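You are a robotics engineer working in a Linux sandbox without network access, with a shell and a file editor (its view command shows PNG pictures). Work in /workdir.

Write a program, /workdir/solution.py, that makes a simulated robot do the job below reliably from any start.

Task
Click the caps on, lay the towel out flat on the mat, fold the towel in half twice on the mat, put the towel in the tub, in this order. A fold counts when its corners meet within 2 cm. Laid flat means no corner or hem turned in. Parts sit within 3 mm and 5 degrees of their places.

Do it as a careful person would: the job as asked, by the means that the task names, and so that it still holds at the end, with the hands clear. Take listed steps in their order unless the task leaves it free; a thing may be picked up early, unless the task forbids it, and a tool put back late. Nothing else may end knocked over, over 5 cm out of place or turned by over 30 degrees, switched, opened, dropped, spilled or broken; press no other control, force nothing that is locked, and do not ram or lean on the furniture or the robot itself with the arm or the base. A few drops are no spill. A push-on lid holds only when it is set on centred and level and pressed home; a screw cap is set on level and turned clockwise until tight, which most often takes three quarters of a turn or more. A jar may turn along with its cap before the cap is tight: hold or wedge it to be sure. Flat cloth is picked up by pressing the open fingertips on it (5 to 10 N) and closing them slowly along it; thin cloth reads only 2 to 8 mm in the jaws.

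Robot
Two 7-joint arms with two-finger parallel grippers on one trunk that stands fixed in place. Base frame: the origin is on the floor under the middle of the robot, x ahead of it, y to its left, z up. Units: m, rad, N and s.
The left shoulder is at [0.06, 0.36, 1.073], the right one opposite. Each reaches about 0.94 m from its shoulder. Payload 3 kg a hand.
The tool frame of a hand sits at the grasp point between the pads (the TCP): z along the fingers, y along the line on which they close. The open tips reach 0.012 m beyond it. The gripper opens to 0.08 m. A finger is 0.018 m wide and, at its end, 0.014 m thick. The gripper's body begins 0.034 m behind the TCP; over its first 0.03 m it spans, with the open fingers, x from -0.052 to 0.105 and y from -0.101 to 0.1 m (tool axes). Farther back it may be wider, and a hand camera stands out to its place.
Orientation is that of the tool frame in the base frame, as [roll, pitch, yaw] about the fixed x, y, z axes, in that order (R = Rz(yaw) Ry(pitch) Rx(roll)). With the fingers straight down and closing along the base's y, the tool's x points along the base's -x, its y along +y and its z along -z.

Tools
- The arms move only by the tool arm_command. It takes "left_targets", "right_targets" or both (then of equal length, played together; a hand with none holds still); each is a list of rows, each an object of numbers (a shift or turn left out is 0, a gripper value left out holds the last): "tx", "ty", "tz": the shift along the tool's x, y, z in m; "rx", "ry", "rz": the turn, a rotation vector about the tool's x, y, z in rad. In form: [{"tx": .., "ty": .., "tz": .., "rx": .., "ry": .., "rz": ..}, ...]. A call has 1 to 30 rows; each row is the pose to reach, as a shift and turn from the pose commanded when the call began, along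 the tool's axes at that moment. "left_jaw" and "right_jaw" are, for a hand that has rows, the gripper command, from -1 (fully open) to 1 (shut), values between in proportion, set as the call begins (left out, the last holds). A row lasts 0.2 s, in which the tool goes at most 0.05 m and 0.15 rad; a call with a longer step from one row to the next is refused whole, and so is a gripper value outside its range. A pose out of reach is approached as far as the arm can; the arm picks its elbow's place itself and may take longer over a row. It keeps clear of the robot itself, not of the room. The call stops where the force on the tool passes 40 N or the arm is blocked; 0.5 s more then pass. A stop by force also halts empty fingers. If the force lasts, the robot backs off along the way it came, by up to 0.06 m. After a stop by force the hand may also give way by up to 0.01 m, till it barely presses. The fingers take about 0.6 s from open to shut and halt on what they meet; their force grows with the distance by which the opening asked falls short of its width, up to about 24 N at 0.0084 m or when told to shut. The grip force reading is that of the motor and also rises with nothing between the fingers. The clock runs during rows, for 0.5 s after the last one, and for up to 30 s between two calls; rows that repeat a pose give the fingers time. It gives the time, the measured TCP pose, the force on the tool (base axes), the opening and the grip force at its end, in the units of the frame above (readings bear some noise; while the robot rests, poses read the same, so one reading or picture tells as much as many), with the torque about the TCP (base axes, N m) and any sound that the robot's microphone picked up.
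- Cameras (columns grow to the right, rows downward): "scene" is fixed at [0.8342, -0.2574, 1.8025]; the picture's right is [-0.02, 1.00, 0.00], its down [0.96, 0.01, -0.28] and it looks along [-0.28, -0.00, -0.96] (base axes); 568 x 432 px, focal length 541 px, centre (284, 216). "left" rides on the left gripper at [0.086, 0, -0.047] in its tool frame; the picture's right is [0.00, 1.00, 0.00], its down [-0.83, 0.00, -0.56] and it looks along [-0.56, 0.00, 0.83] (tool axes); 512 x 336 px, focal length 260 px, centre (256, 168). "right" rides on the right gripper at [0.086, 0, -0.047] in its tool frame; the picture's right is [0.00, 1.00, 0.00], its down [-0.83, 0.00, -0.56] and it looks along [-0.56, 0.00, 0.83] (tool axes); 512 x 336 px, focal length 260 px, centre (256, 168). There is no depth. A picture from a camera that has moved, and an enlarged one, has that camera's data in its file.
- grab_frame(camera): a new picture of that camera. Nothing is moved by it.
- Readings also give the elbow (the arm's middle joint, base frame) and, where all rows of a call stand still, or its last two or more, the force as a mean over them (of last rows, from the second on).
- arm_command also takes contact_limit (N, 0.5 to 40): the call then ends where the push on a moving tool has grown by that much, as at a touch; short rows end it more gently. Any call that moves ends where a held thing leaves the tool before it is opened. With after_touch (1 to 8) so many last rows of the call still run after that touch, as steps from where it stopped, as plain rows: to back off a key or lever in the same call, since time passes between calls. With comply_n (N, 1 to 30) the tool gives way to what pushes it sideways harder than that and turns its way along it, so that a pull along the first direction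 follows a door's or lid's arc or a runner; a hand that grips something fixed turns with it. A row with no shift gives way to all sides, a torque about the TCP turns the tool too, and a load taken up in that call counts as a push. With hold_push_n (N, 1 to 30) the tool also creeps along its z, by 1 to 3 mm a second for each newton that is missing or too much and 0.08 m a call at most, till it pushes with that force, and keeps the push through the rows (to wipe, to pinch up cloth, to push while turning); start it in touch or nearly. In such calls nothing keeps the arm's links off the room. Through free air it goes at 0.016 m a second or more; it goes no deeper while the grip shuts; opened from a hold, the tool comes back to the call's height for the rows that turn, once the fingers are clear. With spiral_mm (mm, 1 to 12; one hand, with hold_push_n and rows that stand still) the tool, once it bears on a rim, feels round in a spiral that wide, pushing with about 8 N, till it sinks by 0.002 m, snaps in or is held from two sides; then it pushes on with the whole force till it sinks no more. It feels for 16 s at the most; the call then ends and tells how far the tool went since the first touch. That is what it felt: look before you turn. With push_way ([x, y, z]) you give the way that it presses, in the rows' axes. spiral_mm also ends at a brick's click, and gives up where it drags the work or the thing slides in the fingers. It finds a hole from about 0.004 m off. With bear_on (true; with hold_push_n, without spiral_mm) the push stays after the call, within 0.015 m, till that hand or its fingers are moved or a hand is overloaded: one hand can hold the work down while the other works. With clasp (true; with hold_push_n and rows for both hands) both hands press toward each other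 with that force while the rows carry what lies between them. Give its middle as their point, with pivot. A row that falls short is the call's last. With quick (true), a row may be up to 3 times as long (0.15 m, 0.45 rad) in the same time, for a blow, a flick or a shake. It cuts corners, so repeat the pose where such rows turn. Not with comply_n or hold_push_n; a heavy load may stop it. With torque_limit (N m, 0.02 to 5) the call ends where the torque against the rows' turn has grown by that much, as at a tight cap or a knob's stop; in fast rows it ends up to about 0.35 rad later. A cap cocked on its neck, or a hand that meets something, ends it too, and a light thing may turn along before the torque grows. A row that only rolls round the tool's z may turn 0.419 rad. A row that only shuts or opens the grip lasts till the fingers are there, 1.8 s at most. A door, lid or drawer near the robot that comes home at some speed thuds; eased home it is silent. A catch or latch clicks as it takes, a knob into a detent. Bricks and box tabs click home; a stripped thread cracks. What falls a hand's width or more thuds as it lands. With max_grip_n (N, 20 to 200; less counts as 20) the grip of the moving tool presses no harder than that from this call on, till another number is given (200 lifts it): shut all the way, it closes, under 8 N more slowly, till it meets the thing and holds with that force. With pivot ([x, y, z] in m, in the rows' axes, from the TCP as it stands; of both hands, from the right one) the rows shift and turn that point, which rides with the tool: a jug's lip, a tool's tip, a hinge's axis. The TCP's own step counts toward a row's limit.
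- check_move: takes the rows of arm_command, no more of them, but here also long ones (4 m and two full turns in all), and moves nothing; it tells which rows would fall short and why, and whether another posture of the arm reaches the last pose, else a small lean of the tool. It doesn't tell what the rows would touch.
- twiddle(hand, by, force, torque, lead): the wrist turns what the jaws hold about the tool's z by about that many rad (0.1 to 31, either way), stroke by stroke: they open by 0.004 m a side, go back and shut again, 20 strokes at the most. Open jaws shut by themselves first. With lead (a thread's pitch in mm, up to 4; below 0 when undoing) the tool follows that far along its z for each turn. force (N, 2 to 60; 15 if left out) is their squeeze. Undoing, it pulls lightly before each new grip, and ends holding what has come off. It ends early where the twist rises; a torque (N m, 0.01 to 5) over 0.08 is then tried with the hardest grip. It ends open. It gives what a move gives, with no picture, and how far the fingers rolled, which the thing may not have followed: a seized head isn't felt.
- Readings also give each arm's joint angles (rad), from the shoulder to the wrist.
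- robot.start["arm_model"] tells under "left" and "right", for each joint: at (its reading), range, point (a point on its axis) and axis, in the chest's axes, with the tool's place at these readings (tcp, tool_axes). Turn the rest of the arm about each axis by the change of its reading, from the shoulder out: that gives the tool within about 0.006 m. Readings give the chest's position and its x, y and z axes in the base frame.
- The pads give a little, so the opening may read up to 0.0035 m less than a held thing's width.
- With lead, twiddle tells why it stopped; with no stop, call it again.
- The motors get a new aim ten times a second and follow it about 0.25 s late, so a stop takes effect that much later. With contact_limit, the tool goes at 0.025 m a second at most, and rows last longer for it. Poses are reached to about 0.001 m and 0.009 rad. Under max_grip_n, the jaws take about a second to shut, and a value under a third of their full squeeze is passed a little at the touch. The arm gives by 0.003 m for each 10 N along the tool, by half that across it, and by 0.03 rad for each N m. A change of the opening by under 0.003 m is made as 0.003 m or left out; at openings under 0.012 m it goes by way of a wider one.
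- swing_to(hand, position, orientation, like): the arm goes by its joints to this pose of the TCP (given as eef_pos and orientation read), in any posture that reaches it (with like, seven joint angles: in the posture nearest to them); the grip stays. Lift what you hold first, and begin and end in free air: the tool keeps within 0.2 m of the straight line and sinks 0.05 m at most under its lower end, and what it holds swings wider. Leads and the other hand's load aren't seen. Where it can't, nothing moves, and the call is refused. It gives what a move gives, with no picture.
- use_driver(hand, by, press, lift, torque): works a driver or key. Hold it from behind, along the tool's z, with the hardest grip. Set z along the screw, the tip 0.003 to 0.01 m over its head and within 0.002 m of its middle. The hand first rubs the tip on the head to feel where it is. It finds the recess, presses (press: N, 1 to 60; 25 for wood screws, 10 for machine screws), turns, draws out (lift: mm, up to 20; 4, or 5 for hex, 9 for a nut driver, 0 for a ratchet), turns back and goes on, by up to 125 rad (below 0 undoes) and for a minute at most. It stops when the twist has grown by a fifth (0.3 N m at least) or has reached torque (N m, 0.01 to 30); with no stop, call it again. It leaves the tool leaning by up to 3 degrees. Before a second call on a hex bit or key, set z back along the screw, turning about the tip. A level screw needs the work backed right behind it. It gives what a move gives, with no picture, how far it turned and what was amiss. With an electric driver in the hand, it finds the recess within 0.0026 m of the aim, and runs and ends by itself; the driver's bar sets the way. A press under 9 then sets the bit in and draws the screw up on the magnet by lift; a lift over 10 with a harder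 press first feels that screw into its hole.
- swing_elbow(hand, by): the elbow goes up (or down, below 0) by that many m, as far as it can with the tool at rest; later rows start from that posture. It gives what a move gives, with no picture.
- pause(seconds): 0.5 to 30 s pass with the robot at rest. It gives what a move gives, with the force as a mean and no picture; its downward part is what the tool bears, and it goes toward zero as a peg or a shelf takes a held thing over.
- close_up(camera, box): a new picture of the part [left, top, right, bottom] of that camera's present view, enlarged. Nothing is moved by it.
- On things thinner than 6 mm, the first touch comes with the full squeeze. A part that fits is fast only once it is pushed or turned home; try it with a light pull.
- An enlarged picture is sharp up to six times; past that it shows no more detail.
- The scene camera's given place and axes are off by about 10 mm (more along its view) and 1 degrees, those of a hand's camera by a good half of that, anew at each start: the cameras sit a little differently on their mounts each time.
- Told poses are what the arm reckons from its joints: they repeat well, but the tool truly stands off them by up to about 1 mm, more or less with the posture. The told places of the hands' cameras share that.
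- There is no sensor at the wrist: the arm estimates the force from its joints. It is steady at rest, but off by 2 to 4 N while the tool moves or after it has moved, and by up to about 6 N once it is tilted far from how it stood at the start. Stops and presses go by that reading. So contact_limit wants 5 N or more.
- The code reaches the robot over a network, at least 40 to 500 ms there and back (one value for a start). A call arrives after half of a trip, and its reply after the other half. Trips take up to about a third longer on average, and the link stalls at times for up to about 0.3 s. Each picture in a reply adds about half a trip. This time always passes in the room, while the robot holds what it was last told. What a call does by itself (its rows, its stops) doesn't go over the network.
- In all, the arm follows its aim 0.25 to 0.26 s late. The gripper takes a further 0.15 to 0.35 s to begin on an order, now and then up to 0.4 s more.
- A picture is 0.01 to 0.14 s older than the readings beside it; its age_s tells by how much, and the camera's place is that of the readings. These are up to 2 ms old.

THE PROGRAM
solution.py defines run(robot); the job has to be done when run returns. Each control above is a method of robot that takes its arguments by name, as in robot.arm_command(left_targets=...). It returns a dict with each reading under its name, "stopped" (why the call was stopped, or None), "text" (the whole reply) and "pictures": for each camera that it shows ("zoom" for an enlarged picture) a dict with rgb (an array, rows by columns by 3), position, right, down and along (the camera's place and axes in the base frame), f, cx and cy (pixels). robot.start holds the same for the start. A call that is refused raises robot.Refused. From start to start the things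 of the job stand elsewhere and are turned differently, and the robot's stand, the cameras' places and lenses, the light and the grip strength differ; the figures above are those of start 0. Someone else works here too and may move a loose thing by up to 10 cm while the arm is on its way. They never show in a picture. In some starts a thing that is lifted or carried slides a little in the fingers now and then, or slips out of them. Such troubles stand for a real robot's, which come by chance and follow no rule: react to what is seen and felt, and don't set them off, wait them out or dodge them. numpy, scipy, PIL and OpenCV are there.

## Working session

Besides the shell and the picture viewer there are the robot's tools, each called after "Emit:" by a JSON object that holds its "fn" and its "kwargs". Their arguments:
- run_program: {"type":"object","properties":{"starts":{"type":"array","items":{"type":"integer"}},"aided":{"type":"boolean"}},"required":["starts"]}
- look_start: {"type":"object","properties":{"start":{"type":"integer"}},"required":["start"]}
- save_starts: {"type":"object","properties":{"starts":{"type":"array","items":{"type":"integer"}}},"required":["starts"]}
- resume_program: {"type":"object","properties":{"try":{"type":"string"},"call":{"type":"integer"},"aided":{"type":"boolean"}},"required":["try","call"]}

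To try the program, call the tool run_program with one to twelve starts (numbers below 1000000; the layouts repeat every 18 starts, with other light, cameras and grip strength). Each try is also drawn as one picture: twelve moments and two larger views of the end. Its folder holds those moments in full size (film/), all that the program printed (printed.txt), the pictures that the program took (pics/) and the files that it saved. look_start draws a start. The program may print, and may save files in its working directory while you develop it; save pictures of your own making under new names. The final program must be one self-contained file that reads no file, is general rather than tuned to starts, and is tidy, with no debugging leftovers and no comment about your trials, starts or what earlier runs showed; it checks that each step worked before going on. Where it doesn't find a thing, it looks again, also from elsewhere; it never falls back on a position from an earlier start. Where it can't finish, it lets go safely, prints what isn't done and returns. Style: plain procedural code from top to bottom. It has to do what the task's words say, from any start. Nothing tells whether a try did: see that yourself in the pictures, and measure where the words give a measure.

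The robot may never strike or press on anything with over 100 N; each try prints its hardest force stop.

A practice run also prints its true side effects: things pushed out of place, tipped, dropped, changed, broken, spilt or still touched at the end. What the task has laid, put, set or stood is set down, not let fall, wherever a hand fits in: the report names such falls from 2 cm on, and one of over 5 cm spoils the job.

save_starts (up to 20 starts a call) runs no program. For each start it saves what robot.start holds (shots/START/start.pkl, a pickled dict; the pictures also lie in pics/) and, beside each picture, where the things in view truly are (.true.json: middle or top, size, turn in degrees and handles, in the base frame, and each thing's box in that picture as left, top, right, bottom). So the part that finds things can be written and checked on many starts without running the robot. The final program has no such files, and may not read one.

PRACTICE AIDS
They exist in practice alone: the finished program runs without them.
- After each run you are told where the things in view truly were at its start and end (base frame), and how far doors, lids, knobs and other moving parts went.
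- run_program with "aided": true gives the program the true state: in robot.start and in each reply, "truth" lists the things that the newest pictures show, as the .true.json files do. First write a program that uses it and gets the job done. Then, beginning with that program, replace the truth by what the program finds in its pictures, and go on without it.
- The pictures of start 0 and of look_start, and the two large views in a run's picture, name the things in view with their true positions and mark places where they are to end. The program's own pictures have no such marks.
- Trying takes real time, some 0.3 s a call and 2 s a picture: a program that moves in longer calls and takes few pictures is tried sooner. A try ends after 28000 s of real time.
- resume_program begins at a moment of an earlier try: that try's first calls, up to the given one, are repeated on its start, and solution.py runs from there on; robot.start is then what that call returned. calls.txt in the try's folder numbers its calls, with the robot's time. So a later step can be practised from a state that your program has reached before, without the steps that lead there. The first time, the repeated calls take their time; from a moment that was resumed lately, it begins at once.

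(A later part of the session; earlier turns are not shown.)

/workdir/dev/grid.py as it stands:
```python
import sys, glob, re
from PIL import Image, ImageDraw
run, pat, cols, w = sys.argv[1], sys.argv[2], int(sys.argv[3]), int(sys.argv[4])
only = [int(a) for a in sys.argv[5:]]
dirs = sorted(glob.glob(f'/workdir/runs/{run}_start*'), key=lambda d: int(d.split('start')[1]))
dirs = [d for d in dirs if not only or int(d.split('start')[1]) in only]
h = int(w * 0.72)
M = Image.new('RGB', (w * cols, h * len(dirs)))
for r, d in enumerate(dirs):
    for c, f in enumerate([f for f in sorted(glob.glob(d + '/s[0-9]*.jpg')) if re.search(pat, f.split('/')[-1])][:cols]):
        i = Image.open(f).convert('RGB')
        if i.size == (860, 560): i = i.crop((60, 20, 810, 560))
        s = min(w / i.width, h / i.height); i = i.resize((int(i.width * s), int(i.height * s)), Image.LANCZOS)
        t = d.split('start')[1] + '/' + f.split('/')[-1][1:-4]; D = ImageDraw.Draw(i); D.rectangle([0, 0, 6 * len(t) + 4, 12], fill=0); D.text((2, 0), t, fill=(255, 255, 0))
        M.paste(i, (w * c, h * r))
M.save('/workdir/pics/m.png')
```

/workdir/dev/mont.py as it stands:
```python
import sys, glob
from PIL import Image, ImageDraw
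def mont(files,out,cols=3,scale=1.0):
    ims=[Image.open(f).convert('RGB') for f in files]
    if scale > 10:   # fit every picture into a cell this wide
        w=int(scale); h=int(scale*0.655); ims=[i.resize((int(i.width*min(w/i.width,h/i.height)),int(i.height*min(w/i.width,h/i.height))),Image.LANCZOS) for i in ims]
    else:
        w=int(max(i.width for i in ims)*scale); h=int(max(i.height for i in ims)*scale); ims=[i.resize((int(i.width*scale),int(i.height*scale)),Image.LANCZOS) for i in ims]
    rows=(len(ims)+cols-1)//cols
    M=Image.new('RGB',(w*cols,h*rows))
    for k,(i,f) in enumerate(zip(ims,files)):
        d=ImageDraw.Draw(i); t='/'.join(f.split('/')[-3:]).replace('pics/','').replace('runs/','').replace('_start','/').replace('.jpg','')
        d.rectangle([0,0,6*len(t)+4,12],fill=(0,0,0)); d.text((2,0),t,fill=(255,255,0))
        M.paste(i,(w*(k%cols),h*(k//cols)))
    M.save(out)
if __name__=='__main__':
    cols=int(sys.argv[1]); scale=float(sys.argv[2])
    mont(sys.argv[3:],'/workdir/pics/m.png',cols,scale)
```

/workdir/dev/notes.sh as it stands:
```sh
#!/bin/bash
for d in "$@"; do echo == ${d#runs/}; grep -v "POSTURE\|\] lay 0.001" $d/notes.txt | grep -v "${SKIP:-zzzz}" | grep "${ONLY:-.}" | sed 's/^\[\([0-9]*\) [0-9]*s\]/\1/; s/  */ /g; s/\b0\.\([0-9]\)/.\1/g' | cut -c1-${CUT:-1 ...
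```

View /workdir/pics/m.png

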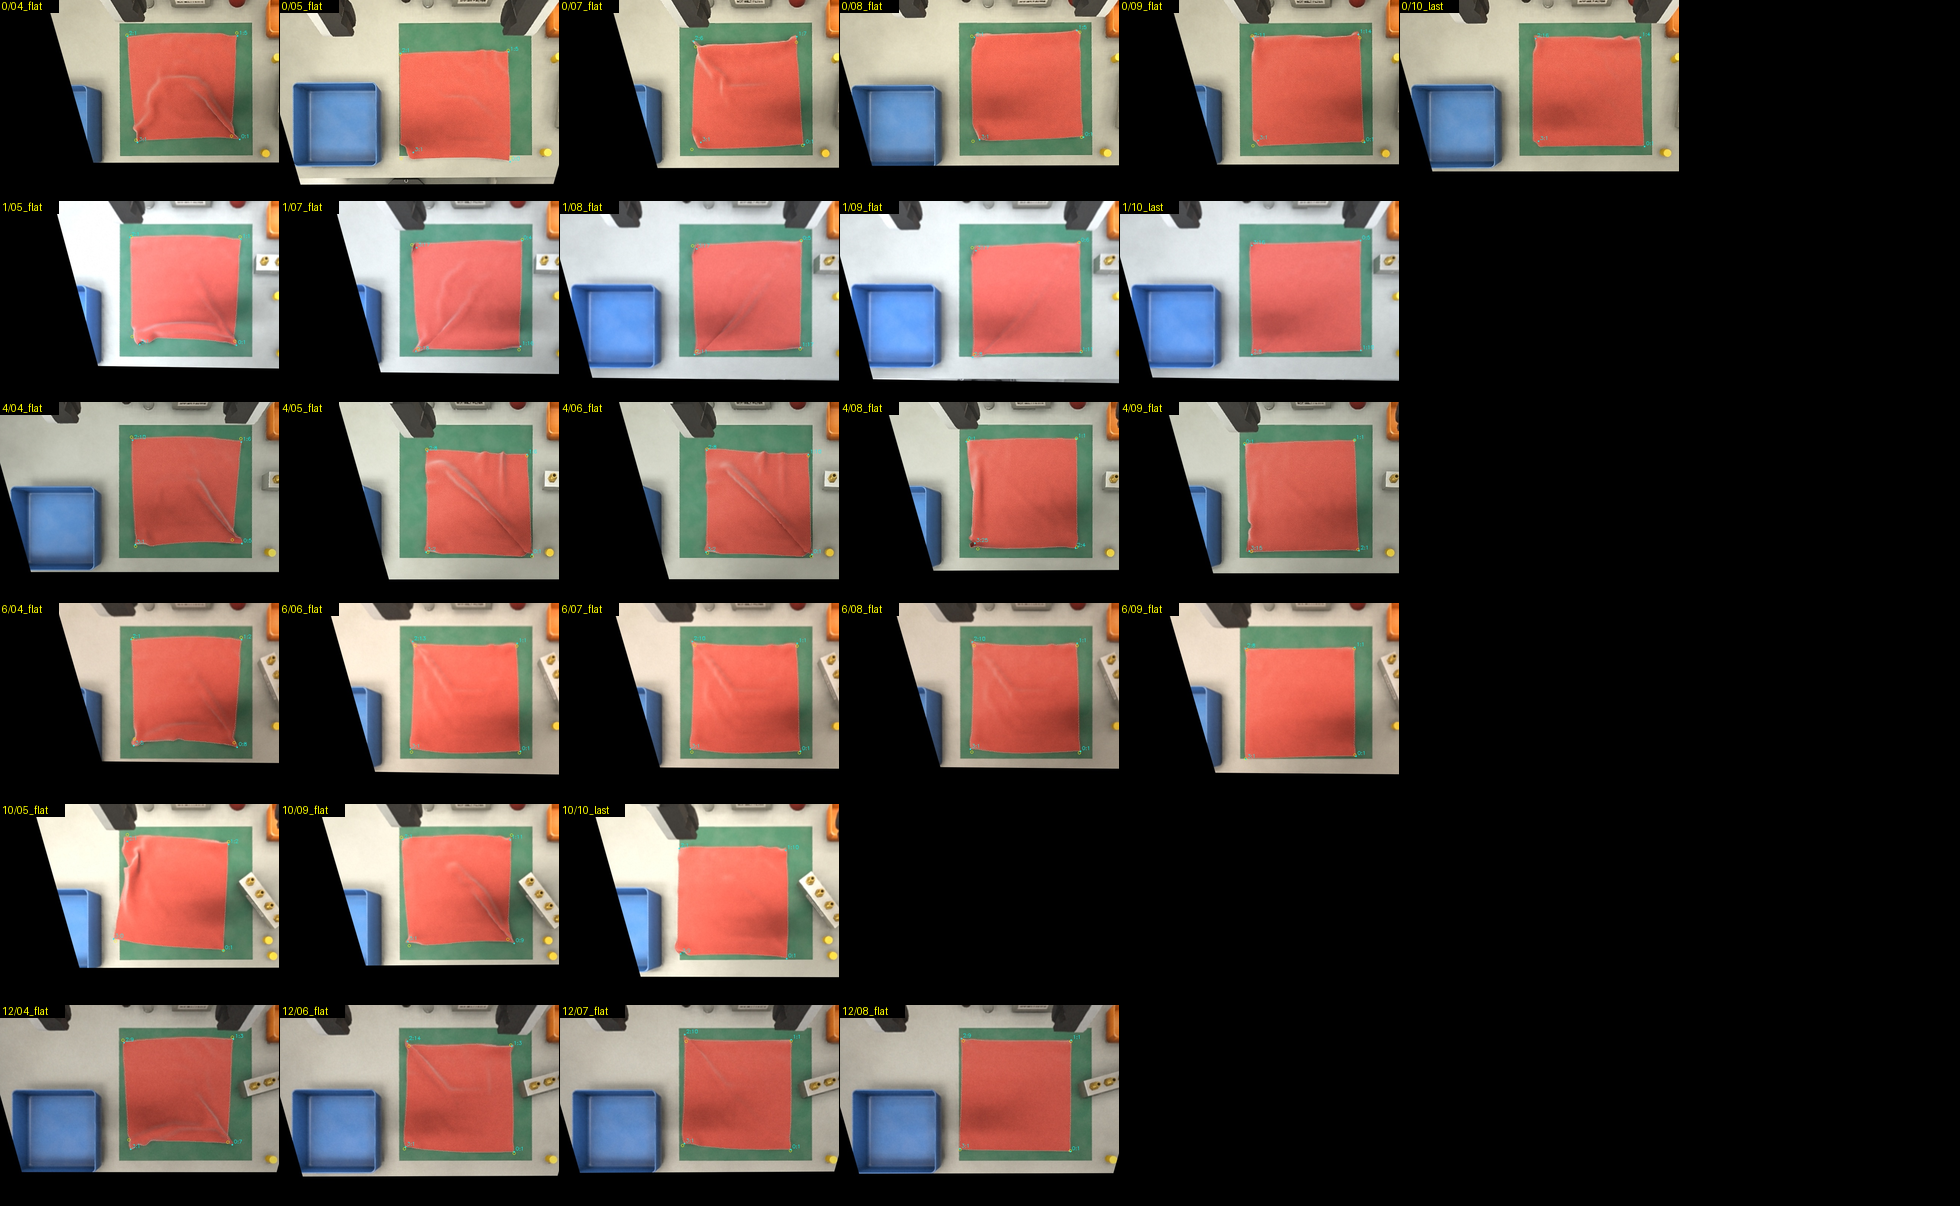

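```bash
cd /workdir; SKIP="ridge\|pinch\|hang \|tub \|calibr" CUT=100 dev/notes.sh runs/048_start{0,2,3,4,5}
```

```text
== 048_start0
0 hover .001 ease .004 tilt .45 at -.045
9 SEEN .270 [.127 .136] [.189 .186] [.018 .01 .025 .021] (187,388:66) (57,227:0) (94,338:0) (239,281
9 true (105,282,1) (74,214,16) (89,257,37) (192,392,1) open .28
22 SEEN .520 [.34 .355] [.172 .166] [.068 .019 .07 .029] (-74,-61:83) (119,244:0) (95,271:0) (21,-33
22 true (-14,91,2) (-76,-66,2) (39,86,2) (127,285,13) open .51
22 pair (4,1) ((1.863,-2),(0,<x=(-.1,.14) y=.08 lean=0 back=0 length=.2 slack=0>))
38 SEEN .547 [.205 .351] [.272 .127] [.013 .029 .027 .003] (155,-98:3) (-76,92:65) (145,219:5) (117,
38 true (-80,90,2) (83,-93,3) (-22,28,2) (141,256,14) open .53
38 pair (1,10) ((-1.573,-.1011),(0,<x=(.19,-.13) y=0 lean=0 back=1 length=.265 slack=.01>))
64 SEEN .916 [.258 .295] [.283 .278] [.006 .007 .005 .009] (-132,-139:0) (-140,128:0) (141,-135:30) 
64 true (-135,-144,2) (143,-138,6) (142,158,2) (-143,131,2) open .91
64 NO STROKE (8,13)
77 smoothed 0
87 SEEN .980 [.296 .29 ] [.28 .288] [.021 .002 .005 .004] (-191,-115:78) (100,-110:20) (94,174:68) (
87 true (-195,-118,1) (100,-114,6) (96,177,2) (-170,142,2) open .97
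96 smoothed 0
105 SEEN 1.008 [.295 .288] [.291 .295] [.021 .002 .001 .004] (94,-110:71) (85,175:61) (-197,-120:69)
105 true (-201,-124,1) (96,-113,6) (88,178,2) (-178,142,2) open 1.0
105 pair (8,10) ((-2.333,2.352),(0,<x=(-.2,.12) y=0 lean=0 back=1 length=.265 slack=.01>))
139 SEEN .926 [.299 .271] [.277 .277] [.021 .011 .004 .001] (140,-133:0) (-145,-152:87) (114,123:9) 
139 true (-149,-156,2) (141,-136,8) (129,142,7) (-143,122,2) open .92
147 ODD row 13 (left hand): the force on the tool passed its limit at 40 
148 smoothed 1
160 SEEN .966 [.292 .29 ] [.282 .282] [.018 .008 .003 .003] (144,133:7) (-126,-150:64) (152,-141:20)
160 true (-129,-154,2) (158,-136,6) (139,139,2) (-136,125,2) open .94
169 smoothed 0
178 SEEN .995 [.297 .289] [.295 .279] [.014 .002 0. .001] (140,144:2) (152,-140:4) (-139,-154:89) (-
178 true (-143,-157,2) (147,-140,15) (137,144,12) (-138,129,2) open .98
187 smoothed 0
199 true last (-154,-157,2) (139,-146,5) (136,136,17) (-140,128,2) open .99
199 UNFINISHED the towel does not lie flat
== 048_start2
0 hover .001 ease 0 tilt .3 at -.045
9 SEEN .271 [.2 .177] [.126 .151] [.018 .007 .042 .012] (128,509:79) (148,301:9) (83,313:0) (222,451
9 true (104,385,1) (115,318,17) (93,330,23) (126,514,1) open .26
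22 SEEN .504 [.35 .296] [.166 .184] [.08 .005 .081 .027] (73,331:28) (132,312:41) (56,-8:82) (138,57
22 true (30,212,1) (55,-10,2) (5,152,3) (121,384,30) open .5
22 pair (4,1) ((2.211,1.243),(0,<x=(-.1,.14) y=.08 lean=0 back=0 length=.2 slack=0>))
38 SEEN .531 [.336 .321] [.227 .204] [.115 .006 .096 .003] (139,233:0) (152,-98:0) (-75,77:68) (149,
38 true (-78,79,2) (111,-78,2) (23,12,3) (141,249,30) open .53
38 pair (1,10) ((1.257,-.06087),(0,<x=(.16,-.15) y=.033 lean=0 back=1 length=.265 slack=.01>))
62 SEEN .837 [.256 .239] [.297 .275] [.003 .004 .002 .006] (-166,-123:0) (93,134:77) (-202,162:1) (1
62 true (-168,-123,5) (99,-94,12) (78,91,4) (-203,163,22) open .83
62 pair (17,9) None
62 pair (10,18) None
62 pair (17,18) ((-.781,1.641),(0,<x=(.19,-.13) y=.033 lean=0 back=1 length=.265 slack=.01>))
97 SEEN .930 [.28 .29] [.282 .28 ] [.018 .001 .006 .022] (-139,-105:0) (-139,164:0) (143,174:68) (13
97 true (-142,-111,6) (122,-95,2) (142,177,7) (-143,160,22) open .91
106 smoothed 0
115 SEEN .933 [.288 .292] [.273 .275] [.015 .002 .011 .004] (115,161:89) (-169,149:0) (93,-125:60) (
115 true (-142,-112,2) (93,-122,13) (115,164,7) (-170,149,23) open .91
124 smoothed 0
133 SEEN .855 [.286 .261] [.271 .255] [.005 .002 .007 .001] (72,139:83) (-212,134:27) (53,-120:75) (
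133 true (-176,-130,3) (51,-119,14) (74,141,7) (-215,131,9) open .84
133 pair (10,10) ((-2.41,2.331),(0,<x=(-.2,.12) y=.033 lean=0 back=1 length=.265 slack=.01>))
153 ODD row 1 (left hand): the force on the tool passed its limit at 40 
163 SEEN .845 [.288 .257] [.267 .257] [.007 .011 .006 .002] (52,-121:67) (-211,134:16) (-201,-127:22
163 true (-176,-130,3) (51,-119,14) (52,124,24) (-215,132,10) open .82
163 pair (20,10) ((-.4451,.6735),(0,<x=(.19,-.13) y=.033 lean=0 back=1 length=.265 slack=.01>))
200 SEEN .821 [.293 .259] [.26 .259] [.013 .005 .006 .036] (-159,169:0) (-155,-102:28) (111,173:61) 
200 true (-138,-97,3) (45,-89,10) (104,174,19) (-163,166,3) open .81
200 pair (12,9) ((-.7683,.3437),(0,<x=(.16,-.15) y=.033 lean=0 back=1 length=.265 slack=.01>))
234 true last (-138,-112,2) (57,-85,3) (99,174,18) (-159,160,4) open .81
234 UNFINISHED the towel does not lie flat
== 048_start3
19 hover .001 ease .004 tilt .15 at 0
28 SEEN .270 [.143 .134] [.174 .184] [.014 .019 .031 .013] (59,289:0) (233,273:0) (208,405:7) (129,3
28 true (118,331,1) (70,282,15) (106,306,33) (209,386,1) open .28
43 SEEN .250 [.24 .228] [.054 .134] [.007 .004 .031 .009] (108,332:0) (162,294:0) (152,317:0) (61,11
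43 true (157,286,1) (131,339,35) (36,110,15) (-38,146,21) open .26
43 pair (10,1) ((2.39,-2.191),(0,<x=(-.1,.14) y=.08 lean=0 back=0 length=.2 slack=0>))
69 SEEN .175 [.22 .254] [.085 .061] [.017 .004 .014 .005] (145,-32:0) (177,208:0) (81,-34:62) (186,1
69 true (153,192,1) (169,200,24) (119,-32,3) (146,-20,14) open .19
85 SEEN .334 [.141 .112] [.247 .254] [.008 .005 .022 .033] (104,356:0) (-75,149:0) (16,79:53) (139,3
85 true (-81,154,9) (13,147,2) (123,323,9) (90,322,1) open .32
85 pair (10,1) ((1.552,-2.186),(0,<x=(-.1,.14) y=.08 lean=0 back=0 length=.2 slack=0>))
110 SEEN .370 [.26 .282] [.076 .16 ] [.017 .001 .01 .01 ] (137,-66:0) (174,226:24) (13,-29:0) (108,2
110 true (8,-29,4) (102,-30,2) (132,219,1) (105,213,1) open .36
125 SEEN .301 [.336 .243] [.165 .114] [.093 .022 .005 .011] (183,362:0) (71,331:0) (42,107:73) (-29,
125 true (127,342,1) (100,314,12) (21,135,2) (40,104,2) open .36
125 pair (9,1) ((1.675,-3.453),(0,<x=(-.1,.14) y=.08 lean=0 back=0 length=.2 slack=0>))
150 SEEN .581 [.282 .275] [.142 .263] [.059 .004 .015 .004] (137,-58:32) (-86,43:30) (184,197:0) (16
150 true (82,188,2) (79,222,10) (-89,43,11) (140,-63,2) open .56
164 SEEN .344 [.367 .108] [.247 .107] [.034 .001 .011 .001] (134,318:5) (-144,147:0) (76,135:1) (109
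164 true (-10,198,1) (-126,161,13) (58,157,2) (136,339,4) open .33
164 pair (9,1) ((1.564,-2.192),(0,<x=(-.1,.14) y=.08 lean=0 back=0 length=.2 slack=0>))
189 SEEN .585 [.321 .119] [.341 .242] [.034 .037 .007 .009] (191,-87:0) (149,240:12) (-52,40:85) (12
189 true (-56,41,2) (120,-70,27) (30,38,2) (145,245,5) open .56
203 true last (139,340,16) (8,147,2) (-58,-15,7) (30,138,2) open .49
203 UNFINISHED the towel does not lie flat
== 048_start4
0 hover .001 ease 0 tilt .15 at 0
9 SEEN .264 [.134 .141] [.182 .167] [.019 .01 .013 .023] (181,384:69) (46,235:0) (82,199:0) (87,346:
9 true (97,287,1) (77,212,3) (64,239,19) (178,388,1) open .28
22 SEEN .410 [.204 .378] [.244 .164] [.011 .038 .056 .031] (117,372:0) (-18,20:81) (87,71:0) (-62,11
22 true (32,177,29) (-19,18,5) (80,183,2) (125,390,18) open .41
22 pair (4,1) ((2.017,-1.9),(0,<x=(-.1,.14) y=.08 lean=0 back=0 length=.2 slack=0>))
38 SEEN .553 [.278 .344] [.235 .208] [.123 .003 .057 .011] (154,-103:0) (-76,75:84) (144,229:0) (83,
38 true (-78,77,2) (80,-103,5) (-22,22,2) (140,254,18) open .52
38 pair (1,10) ((-1.573,-.1109),(0,<x=(.19,-.13) y=0 lean=0 back=1 length=.265 slack=.01>))
65 SEEN .930 [.26 .295] [.293 .273] [.007 .007 .008 .007] (-137,-150:0) (-138,135:2) (133,-148:90) (
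65 true (-141,-151,6) (132,-149,7) (137,143,11) (-144,136,2) open .92
65 NO STROKE (7,14)
70 ODD row 4 (right hand): the force on the tool passed its limit at 40 
78 smoothed 0
85 SEEN .891 [.281 .269] [.277 .271] [.003 .004 .009 .002] (96,-166:80) (-159,103:7) (108,103:73) (-
85 true (-170,-178,2) (98,-165,7) (107,103,9) (-164,107,3) open .87
93 ODD row 3 (right hand): the force on the tool passed its limit at 40 
94 smoothed 1
103 SEEN .899 [.279 .273] [.279 .27 ] [.004 .001 .008 .001] (100,-168:88) (-160,104:10) (114,102:54)
103 true (-170,-178,2) (98,-168,11) (110,105,9) (-164,107,3) open .88
112 smoothed 0
121 SEEN .825 [.247 .277] [.272 .253] [.003 .006 .004 .014] (-248,-218:0) (-205,56:70) (62,46:78) (2
121 true (-251,-218,5) (5,-201,33) (61,47,9) (-208,59,1) open .81
121 pair (10,20) None
121 pair (10,10) ((-.9237,.684),(0,<x=(-.2,.12) y=0 lean=.45 back=1 length=.265 slack=.01>))
122 REFUSED it found no way there; nothing moved
123 ODD ['left hand out of reach, approached as far as the arm can: row 13 (row 13: the arm would 
159 SEEN .970 [.266 .291] [.293 .291] [.007 .004 .002 .004] (133,154:67) (139,-133:55) (-151,-131:35
159 true (133,160,2) (141,-136,2) (-153,-134,5) (-140,137,26) open .97
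168 smoothed 0
177 SEEN 1.009 [.286 .295] [.29 .294] [.001 .005 .001 .003] (-157,-141:52) (134,-128:67) (125,159:57
177 true (125,165,2) (137,-131,2) (-160,-143,2) (-161,152,16) open .99
177 fold plan (1,2) None
177 UNFINISHED fold 1
== 048_start5
17 hover .002 ease 0 tilt .3 at 0
27 SEEN .288 [.162 .127] [.178 .188] [.024 .002 .03 .009] (282,328:0) (235,434:82) (82,297:0) (141,2
27 true (138,347,1) (112,272,5) (118,294,9) (236,438,1) open .29
40 SEEN .366 [.331 .376] [.084 .145] [.033 .026 .041 .032] (118,372:0) (114,150:0) (21,9:64) (-41,11
40 true (28,174,31) (23,8,4) (111,164,2) (123,393,19) open .36
40 pair (2,1) ((.6018,-1.903),(0,<x=(-.1,.14) y=.08 lean=0 back=0 length=.2 slack=0>))
56 SEEN .511 [.272 .343] [.289 .033] [.011 .019 .013 .002] (142,227:13) (158,-100:55) (-67,77:82) (8
56 true (-26,21,3) (87,-102,2) (-70,78,3) (139,254,18) open .47
56 pair (1,10) ((-1.571,-.1016),(0,<x=(.19,-.13) y=0 lean=0 back=1 length=.265 slack=.01>))
83 SEEN .675 [.267 .244] [.256 .285] [0. .069 .002 .005] (-136,-138:0) (-128,135:0) (145,-113:59) (1
83 true (79,-25,4) (148,-115,2) (-138,-140,12) (-134,142,12) open .67
83 pair (0,20) None
83 pair (14,10) ((-1.971,-.8078),(.12,<x=(.19,-.13) y=0 lean=.45 back=1 length=.265 slack=.01>))
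118 SEEN .923 [.285 .292] [.276 .268] [.023 .001 .007 .001] (137,-142:77) (144,151:86) (-121,-139:23
118 true (137,-141,8) (-127,-145,2) (-134,143,2) (144,155,6) open .91
118 pair (10,10) ((-2.336,-.8097),(0,<x=(-.2,.12) y=0 lean=0 back=1 length=.265 slack=.01>))
142 ODD row 10 (right hand): the held thing left the tool; the commanded 
142 CARRY FAILED stopped in row 10 (right hand): the held thing left the tool; the commanded pose is
155 SEEN .187 [.112 .116] [.168 .147] [.006 .019 .021 .022] (-93,185:0) (-102,135:0) (-62,53:4) (37,
155 true (-68,104,12) (35,59,2) (-94,195,1) (-53,150,33) open .2
172 SEEN .235 [.116 .219] [.147 .169] [.02 .005 .031 .021] (69,244:0) (20,249:0) (16,345:0) (73,425:
172 true (152,366,11) (14,244,1) (202,252,7) (140,311,15) open .3
172 pair (6,1) None
182 SEEN .311 [.164 .168] [.146 .209] [.038 .013 .017 .009] (171,370:0) (-4,248:57) (200,251:89) (54
182 true (152,370,5) (14,244,1) (201,251,5) (141,308,15) open .31
195 SEEN .376 [.211 .343] [.23 .127] [.044 .033 .033 .01 ] (31,24:22) (117,369:0) (114,60:0) (-20,16
195 true (40,50,18) (32,148,2) (128,392,15) (84,127,28) open .38
195 pair (4,1) ((1.985,-1.903),(0,<x=(-.1,.14) y=.08 lean=0 back=0 length=.2 slack=0>))
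211 true last (42,-102,15) (59,-15,2) (139,250,15) (-93,101,2) open .67
211 UNFINISHED the towel does not lie flat
```

```bash
cd /workdir; SKIP="ridge\|pinch\|hang \|tub \|calibr" CUT=100 dev/notes.sh runs/048_start{9,10,12,13}; python3 dev/grid.py 048 '.' 10 196 2 3 5 9 10 13;
```

```text
== 048_start9
0 hover .002 ease .004 tilt .15 at -.045
9 SEEN .266 [.144 .139] [.167 .201] [.014 .009 .035 .034] (212,316:53) (34,228:0) (157,389:0) (100,1
9 true (78,288,1) (67,215,9) (64,234,12) (148,382,1) open .27
23 SEEN .356 [.081 .164] [.259 .267] [.001 .014 .002 .041] (104,348:3) (1,73:67) (-60,154:60) (149,1
23 true (-6,140,14) (-1,69,8) (104,185,21) (102,337,15) open .36
23 pair (9,1) ((1.491,-2.191),(0,<x=(-.1,.14) y=.08 lean=0 back=0 length=.2 slack=0>))
48 SEEN .500 [.304 .288] [.2 .245] [.074 .006 .117 .001] (157,-68:0) (81,196:0) (150,238:0) (111,-37
48 true (-80,69,15) (151,-72,8) (118,119,2) (97,216,1) open .5
62 SEEN .437 [.401 .27 ] [.205 .139] [.054 .013 .035 .054] (103,391:0) (-22,31:60) (145,315:1) (12,3
62 true (136,382,30) (77,221,1) (-24,29,2) (123,155,21) open .47
62 pair (2,1) ((.3085,-3.119),(0,<x=(-.1,.14) y=.08 lean=0 back=0 length=.2 slack=0>))
78 SEEN .486 [.288 .124] [.254 .295] [.007 .012 .035 .067] (145,221:3) (144,161:0) (144,-104:28) (85
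78 true (140,253,28) (-17,30,13) (78,-98,8) (-53,66,8) open .49
78 pair (1,10) ((-1.571,.005535),(0,<x=(.19,-.13) y=0 lean=0 back=1 length=.265 slack=.01>))
103 SEEN .937 [.268 .292] [.275 .288] [.003 .014 .002 .007] (-141,150:0) (145,-138:84) (-137,-134:59
103 true (-143,153,10) (126,130,2) (148,-145,2) (-139,-136,12) open .93
103 NO STROKE (10,14)
116 smoothed 0
123 SEEN .872 [.285 .263] [.271 .27 ] [.001 .002 .001 .003] (-189,174:27) (83,-96:0) (91,46:14) (-16
123 true (-198,170,10) (93,171,2) (107,-101,2) (-163,-109,12) open .88
123 pair (6,10) ((-.7698,.8857),(0,<x=(.19,-.13) y=0 lean=0 back=1 length=.265 slack=.01>))
157 SEEN .861 [.258 .296] [.254 .275] [.001 .013 0. .009] (-128,142:0) (-141,-138:53) (124,-144:75) 
157 true (-136,148,8) (121,146,2) (125,-152,2) (-146,-131,4) open .87
157 pair (10,10) ((-2.225,2.317),(0,<x=(-.2,.12) y=0 lean=0 back=1 length=.265 slack=.01>))
189 SEEN .914 [.294 .272] [.267 .28 ] [.001 .001 .006 .007] (118,142:66) (-150,156:67) (118,-124:2) 
189 true (-152,158,5) (116,140,2) (127,-147,11) (-153,-137,7) open .91
198 smoothed 1
207 true last (-117,177,5) (132,145,2) (154,-136,4) (-135,-116,7) open .95
207 UNFINISHED the towel does not lie flat
== 048_start10
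0 hover .002 ease .004 tilt .3 at 0
12 SEEN .286 [.158 .13 ] [.167 .2 ] [.015 .001 .038 .011] (36,223:0) (160,389:85) (96,190:0) (66,344
12 true (82,286,1) (70,211,4) (71,226,9) (162,392,1) open .29
25 SEEN .497 [.166 .134] [.357 .364] [.037 .037 .06 .049] (-111,22:85) (121,321:0) (-127,128:0) (102
25 true (19,128,15) (-113,22,4) (29,163,2) (139,340,17) open .49
25 pair (4,1) ((1.751,-2.189),(0,<x=(-.1,.14) y=.08 lean=0 back=0 length=.2 slack=0>))
41 SEEN .549 [.175 .351] [.264 .205] [.01 .024 .081 .007] (159,-101:0) (84,-103:0) (-74,78:63) (133,
41 true (-77,78,2) (82,-105,3) (-23,26,2) (141,254,15) open .52
41 pair (1,10) ((-1.573,-.08164),(0,<x=(.19,-.13) y=.01775 lean=0 back=1 length=.265 slack=.01>))
66 SEEN .875 [.252 .267] [.29 .278] [.01 .004 .005 .008] (-132,-120:26) (-133,152:1) (140,153:69) (1
66 true (-137,-125,9) (146,-122,3) (132,146,2) (-137,154,2) open .86
66 pair (1,10) ((-3.927,2.277),(0,<x=(-.2,.12) y=.01775 lean=0 back=1 length=.265 slack=.01>))
100 SEEN .945 [.291 .272] [.288 .292] [.007 .006 .003 .005] (-10,172:0) (-150,-98:81) (134,-110:65) 
100 true (-153,-100,2) (132,-114,3) (140,158,2) (-122,195,1) open .93
100 NO STROKE (0,8)
113 smoothed 1
123 SEEN 1.014 [.291 .294] [.29 .294] [.002 .006 .002 .011] (-121,-100:67) (-107,192:74) (157,-110:1
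123 true (-126,-101,2) (162,-102,2) (182,176,2) (-110,195,1) open .99
123 pair (4,10) None
123 pair (4,10) None
123 pair (0,5) None
137 SEEN .529 [.37 .368] [.152 .184] [.079 .042 .06 .049] (120,327:0) (-69,-7:39) (43,26:0) (-105,13
137 true (5,142,2) (-72,-7,12) (10,153,2) (132,333,6) open .51
137 pair (4,1) ((1.865,-2.392),(0,<x=(-.1,.14) y=.08 lean=0 back=0 length=.2 slack=0>))
153 SEEN .556 [.132 .371] [.274 .221] [.004 .023 .064 .013] (160,-106:5) (-78,66:87) (153,219:5) (92
153 true (-81,66,7) (91,-108,11) (-21,19,2) (144,243,6) open .53
153 pair (1,10) ((-1.568,-.06544),(0,<x=(.19,-.13) y=.01775 lean=0 back=1 length=.265 slack=.01>))
177 SEEN .947 [.266 .295] [.291 .28 ] [.01 .009 .005 .01 ] (-130,-126:6) (-131,153:4) (145,-119:7) (
177 true (-134,-129,10) (144,-118,12) (145,170,2) (-129,157,2) open .92
177 NO STROKE (6,14)
190 smoothed 0
197 true last (-175,-109,2) (116,-106,11) (121,180,2) (-162,176,10) open .97
197 UNFINISHED the towel does not lie flat
== 048_start12
17 hover .002 ease .004 tilt .45 at 0
27 SEEN .262 [.15 .136] [.162 .185] [.023 .025 .023 .007] (169,445:71) (118,249:28) (244,371:43) (69
27 true (112,349,1) (84,284,10) (85,291,14) (173,450,1) open .26
40 SEEN .531 [.2 .373] [.275 .188] [.019 .035 .061 .033] (-90,-64:65) (105,260:0) (122,246:0) (-121,
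40 true (-28,77,18) (-90,-69,3) (-8,82,2) (129,279,16) open .52
40 pair (4,1) ((1.816,-2.196),(0,<x=(-.1,.14) y=.08 lean=0 back=0 length=.2 slack=0>))
56 SEEN .546 [.296 .363] [.295 .029] [.013 .023 .028 .004] (158,-109:0) (95,-104:0) (-71,73:66) (137
56 true (-74,77,2) (95,-108,3) (-13,26,2) (141,259,15) open .52
56 pair (1,10) ((-1.574,-.06738),(0,<x=(.19,-.13) y=.01353 lean=0 back=1 length=.265 slack=.01>))
84 SEEN .920 [.266 .294] [.269 .282] [.004 .006 .003 .007] (-144,147:6) (-130,-118:13) (147,-123:84)
84 true (-135,-124,8) (149,-127,4) (139,167,10) (-147,149,2) open .92
84 NO STROKE (6,13)
97 smoothed 0
104 SEEN .976 [.297 .289] [.29 .275] [.015 .002 .005 .003] (107,-98:89) (-186,170:0) (95,190:78) (-1
104 true (-174,-109,9) (110,-101,4) (95,190,10) (-188,172,1) open .96
104 pair (4,10) ((-2.074,2.364),(0,<x=(-.2,.12) y=.01353 lean=0 back=1 length=.265 slack=.01>))
140 SEEN .956 [.296 .274] [.276 .292] [.009 .002 .006 .004] (138,161:1) (128,-122:79) (-153,-126:89)
140 true (-154,-129,2) (130,-123,4) (143,158,15) (-141,163,2) open .94
149 smoothed 1
161 SEEN .976 [.291 .282] [.281 .295] [.01 .004 .006 .003] (153,165:15) (-145,-118:58) (141,-119:61)
161 true (-148,-120,2) (147,-121,2) (161,165,11) (-132,166,2) open .97
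170 smoothed 0
182 SEEN 1.023 [.297 .289] [.292 .294] [.004 .004 .002 .002] (148,173:64) (141,-119:78) (-151,-117:8
182 true (-153,-119,2) (146,-121,2) (150,174,10) (-146,178,2) open 1.0
182 fold plan (1,2) None
182 UNFINISHED fold 1
== 048_start13
0 hover .001 ease 0 tilt .45 at -.045
9 SEEN .301 [.155 .145] [.176 .202] [.013 .004 .036 .026] (70,267:0) (174,452:71) (136,239:1) (75,38
9 true (104,332,1) (87,273,27) (105,266,18) (173,456,1) open .31
22 SEEN .488 [.174 .248] [.352 .208] [.018 .029 .043 .02 ] (-94,7:86) (133,313:0) (114,322:0) (-119,
22 true (15,136,2) (-98,8,2) (15,134,5) (137,339,16) open .47
22 pair (4,1) ((1.769,-2.189),(0,<x=(-.1,.14) y=.08 lean=0 back=0 length=.2 slack=0>))
38 SEEN .540 [.335 .34 ] [.233 .182] [.129 .002 .08 .001] (159,-108:37) (85,-106:0) (140,233:0) (-66
38 true (-71,75,2) (83,-107,2) (-2,26,2) (139,257,16) open .51
38 pair (1,10) ((-1.575,-.1231),(0,<x=(.19,-.13) y=.02361 lean=0 back=1 length=.265 slack=.01>))
63 SEEN .856 [.263 .26 ] [.288 .28 ] [0. .015 .005 .024] (135,150:0) (-134,164:0) (-138,-124:0) (115
63 true (-142,-122,7) (114,-116,2) (128,164,3) (-140,167,2) open .85
63 pair (14,20) ((-.8994,1.007),(0,<x=(.19,-.13) y=.02361 lean=0 back=1 length=.265 slack=.01>))
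97 SEEN .887 [.266 .259] [.298 .272] [.013 .009 .005 .005] (-133,-121:1) (-134,161:2) (141,-115:76) 
97 true (-136,-121,7) (141,-117,2) (130,175,4) (-140,159,2) open .88
97 NO STROKE (11,2)
103 NO STROKE (2)
103 smoothed 1
113 SEEN .872 [.253 .262] [.298 .266] [.003 .001 .003 .001] (143,210:0) (-118,174:10) (-91,-99:0) (1
113 true (-94,-99,4) (176,-67,2) (153,220,4) (-122,178,2) open .87
113 pair (5,20) None
113 pair (10,20) ((-1.077,.8119),(0,<x=(.19,-.13) y=.02361 lean=0 back=1 length=.265 slack=.01>))
147 SEEN .932 [.261 .298] [.298 .271] [.015 .01 .005 .006] (-142,-115:0) (-133,159:2) (129,-119:77) 
147 true (-147,-115,2) (131,-120,2) (139,173,9) (-136,162,2) open .93
156 smoothed 0
165 SEEN .846 [.27 .269] [.277 .254] [.001 .008 .005 .001] (-206,-161:0) (-177,112:75) (68,-148:84) 
165 true (-210,-162,1) (68,-148,2) (93,116,6) (-180,117,4) open .84
165 pair (10,4) ((-2.415,2.388),(0,<x=(-.2,.12) y=.02361 lean=0 back=1 length=.265 slack=.01>))
205 SEEN .808 [.268 .239] [.254 .284] [.021 .001 .01 0. ] (-141,-130:5) (120,138:33) (114,-123:1) (-
205 true (-146,-130,2) (113,-124,2) (130,145,10) (-107,139,2) open .78
205 pair (10,12) ((-2.345,1.738),(0,<x=(-.2,.12) y=.02361 lean=0 back=1 length=.265 slack=.01>))
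240 true last (-130,-69,2) (131,-105,2) (152,151,3) (-55,147,2) open .63
240 UNFINISHED the towel does not lie flat
```

View /workdir/pics/m.png

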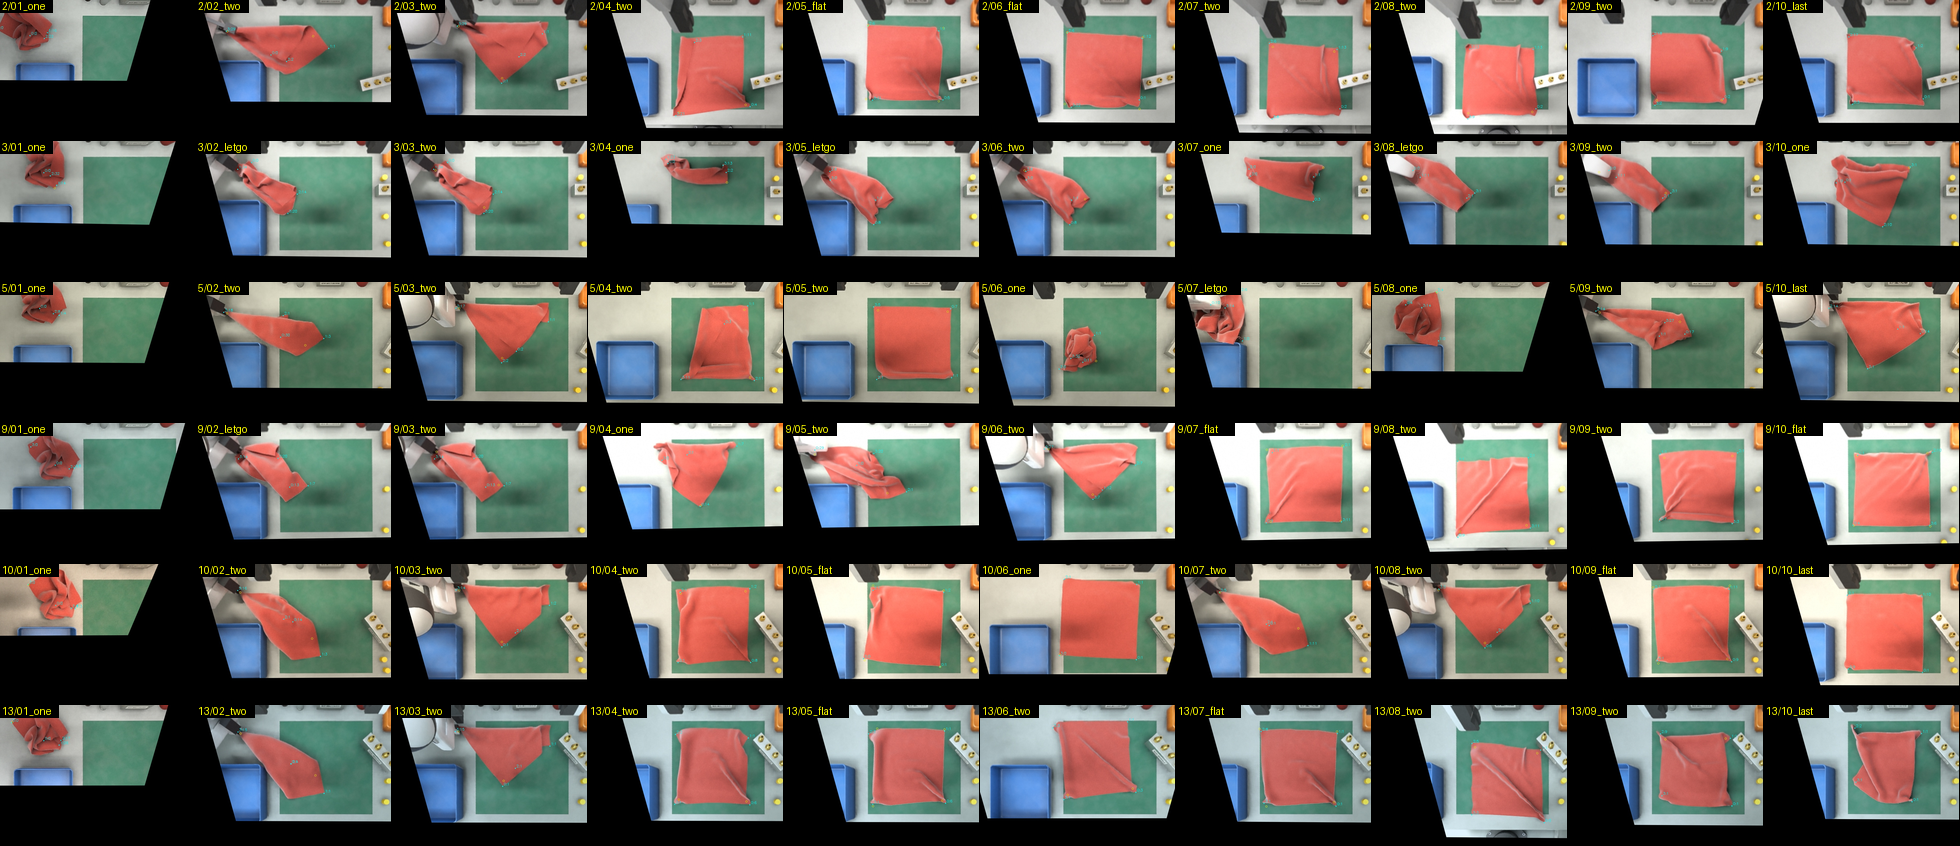

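```bash
cd /workdir; ls runs/048_start7/*.jpg | xargs -n1 basename | tr '\n' ' '; python3 dev/mont.py 4 480 runs/048_start7/s{07,08,12,13,14,16,17,19}_*.jpg
```

```text
s01_one.jpg s02_letgo.jpg s03_two.jpg s04_one.jpg s05_two.jpg s06_two.jpg s07_flat.jpg s08_flat.jpg s09_strip.jpg s10_strip.jpg s11_strip.jpg s12_strip.jpg s13_strip.jpg s14_scoop.jpg s15_landed.jpg s16_fold2.jpg s17_fold2.jpg s18_slid2.jpg s19_stack.jpg s20_tub.jpg 
```

View /workdir/pics/m.png

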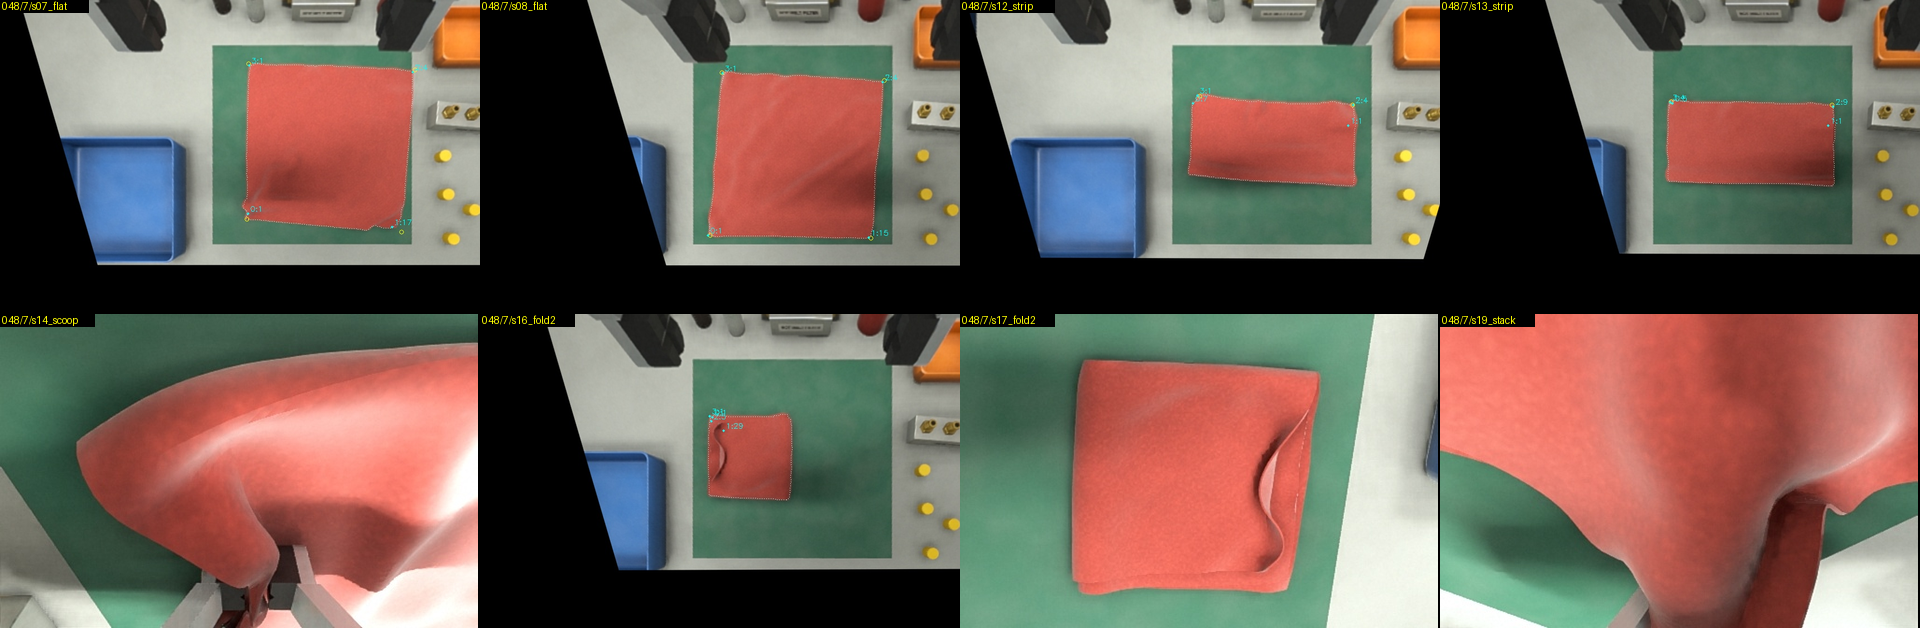

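```bash
cd /workdir; ls runs/048_start1/pics/*.png | tail -4; ls runs/048_start0/pics/*.png | tail -2; ls runs/048_start1/film | tail -4; python3 - <<'E'
from PIL import Image
import glob
fs=[sorted(glob.glob(f'/workdir/runs/048_start{s}/pics/*.png'))[k] for s,k in ((1,-1),(0,-1),(13,6),(2,-4))]
print(fs)
M=Image.new('RGB',(1800,1300))
for i,f in enumerate(fs):
    im=Image.open(f).convert('RGB').crop((76,20,436,280)).resize((900,650),Image.LANCZOS); M.paste(im,(900*(i%2),650*(i//2)))
M.save('/workdir/pics/m.png')
E
```

```text
runs/048_start1/pics/234_right.png
runs/048_start1/pics/251_right.png
runs/048_start1/pics/254_right.png
runs/048_start1/pics/257_right.png
runs/048_start0/pics/233_right.png
runs/048_start0/pics/236_right.png
08_223s.png
09_262s.png
10_328s.png
11_370s.png
['/workdir/runs/048_start1/pics/257_right.png', '/workdir/runs/048_start0/pics/236_right.png', '/workdir/runs/048_start13/pics/015_left.png', '/workdir/runs/048_start2/pics/239_left.png']
```

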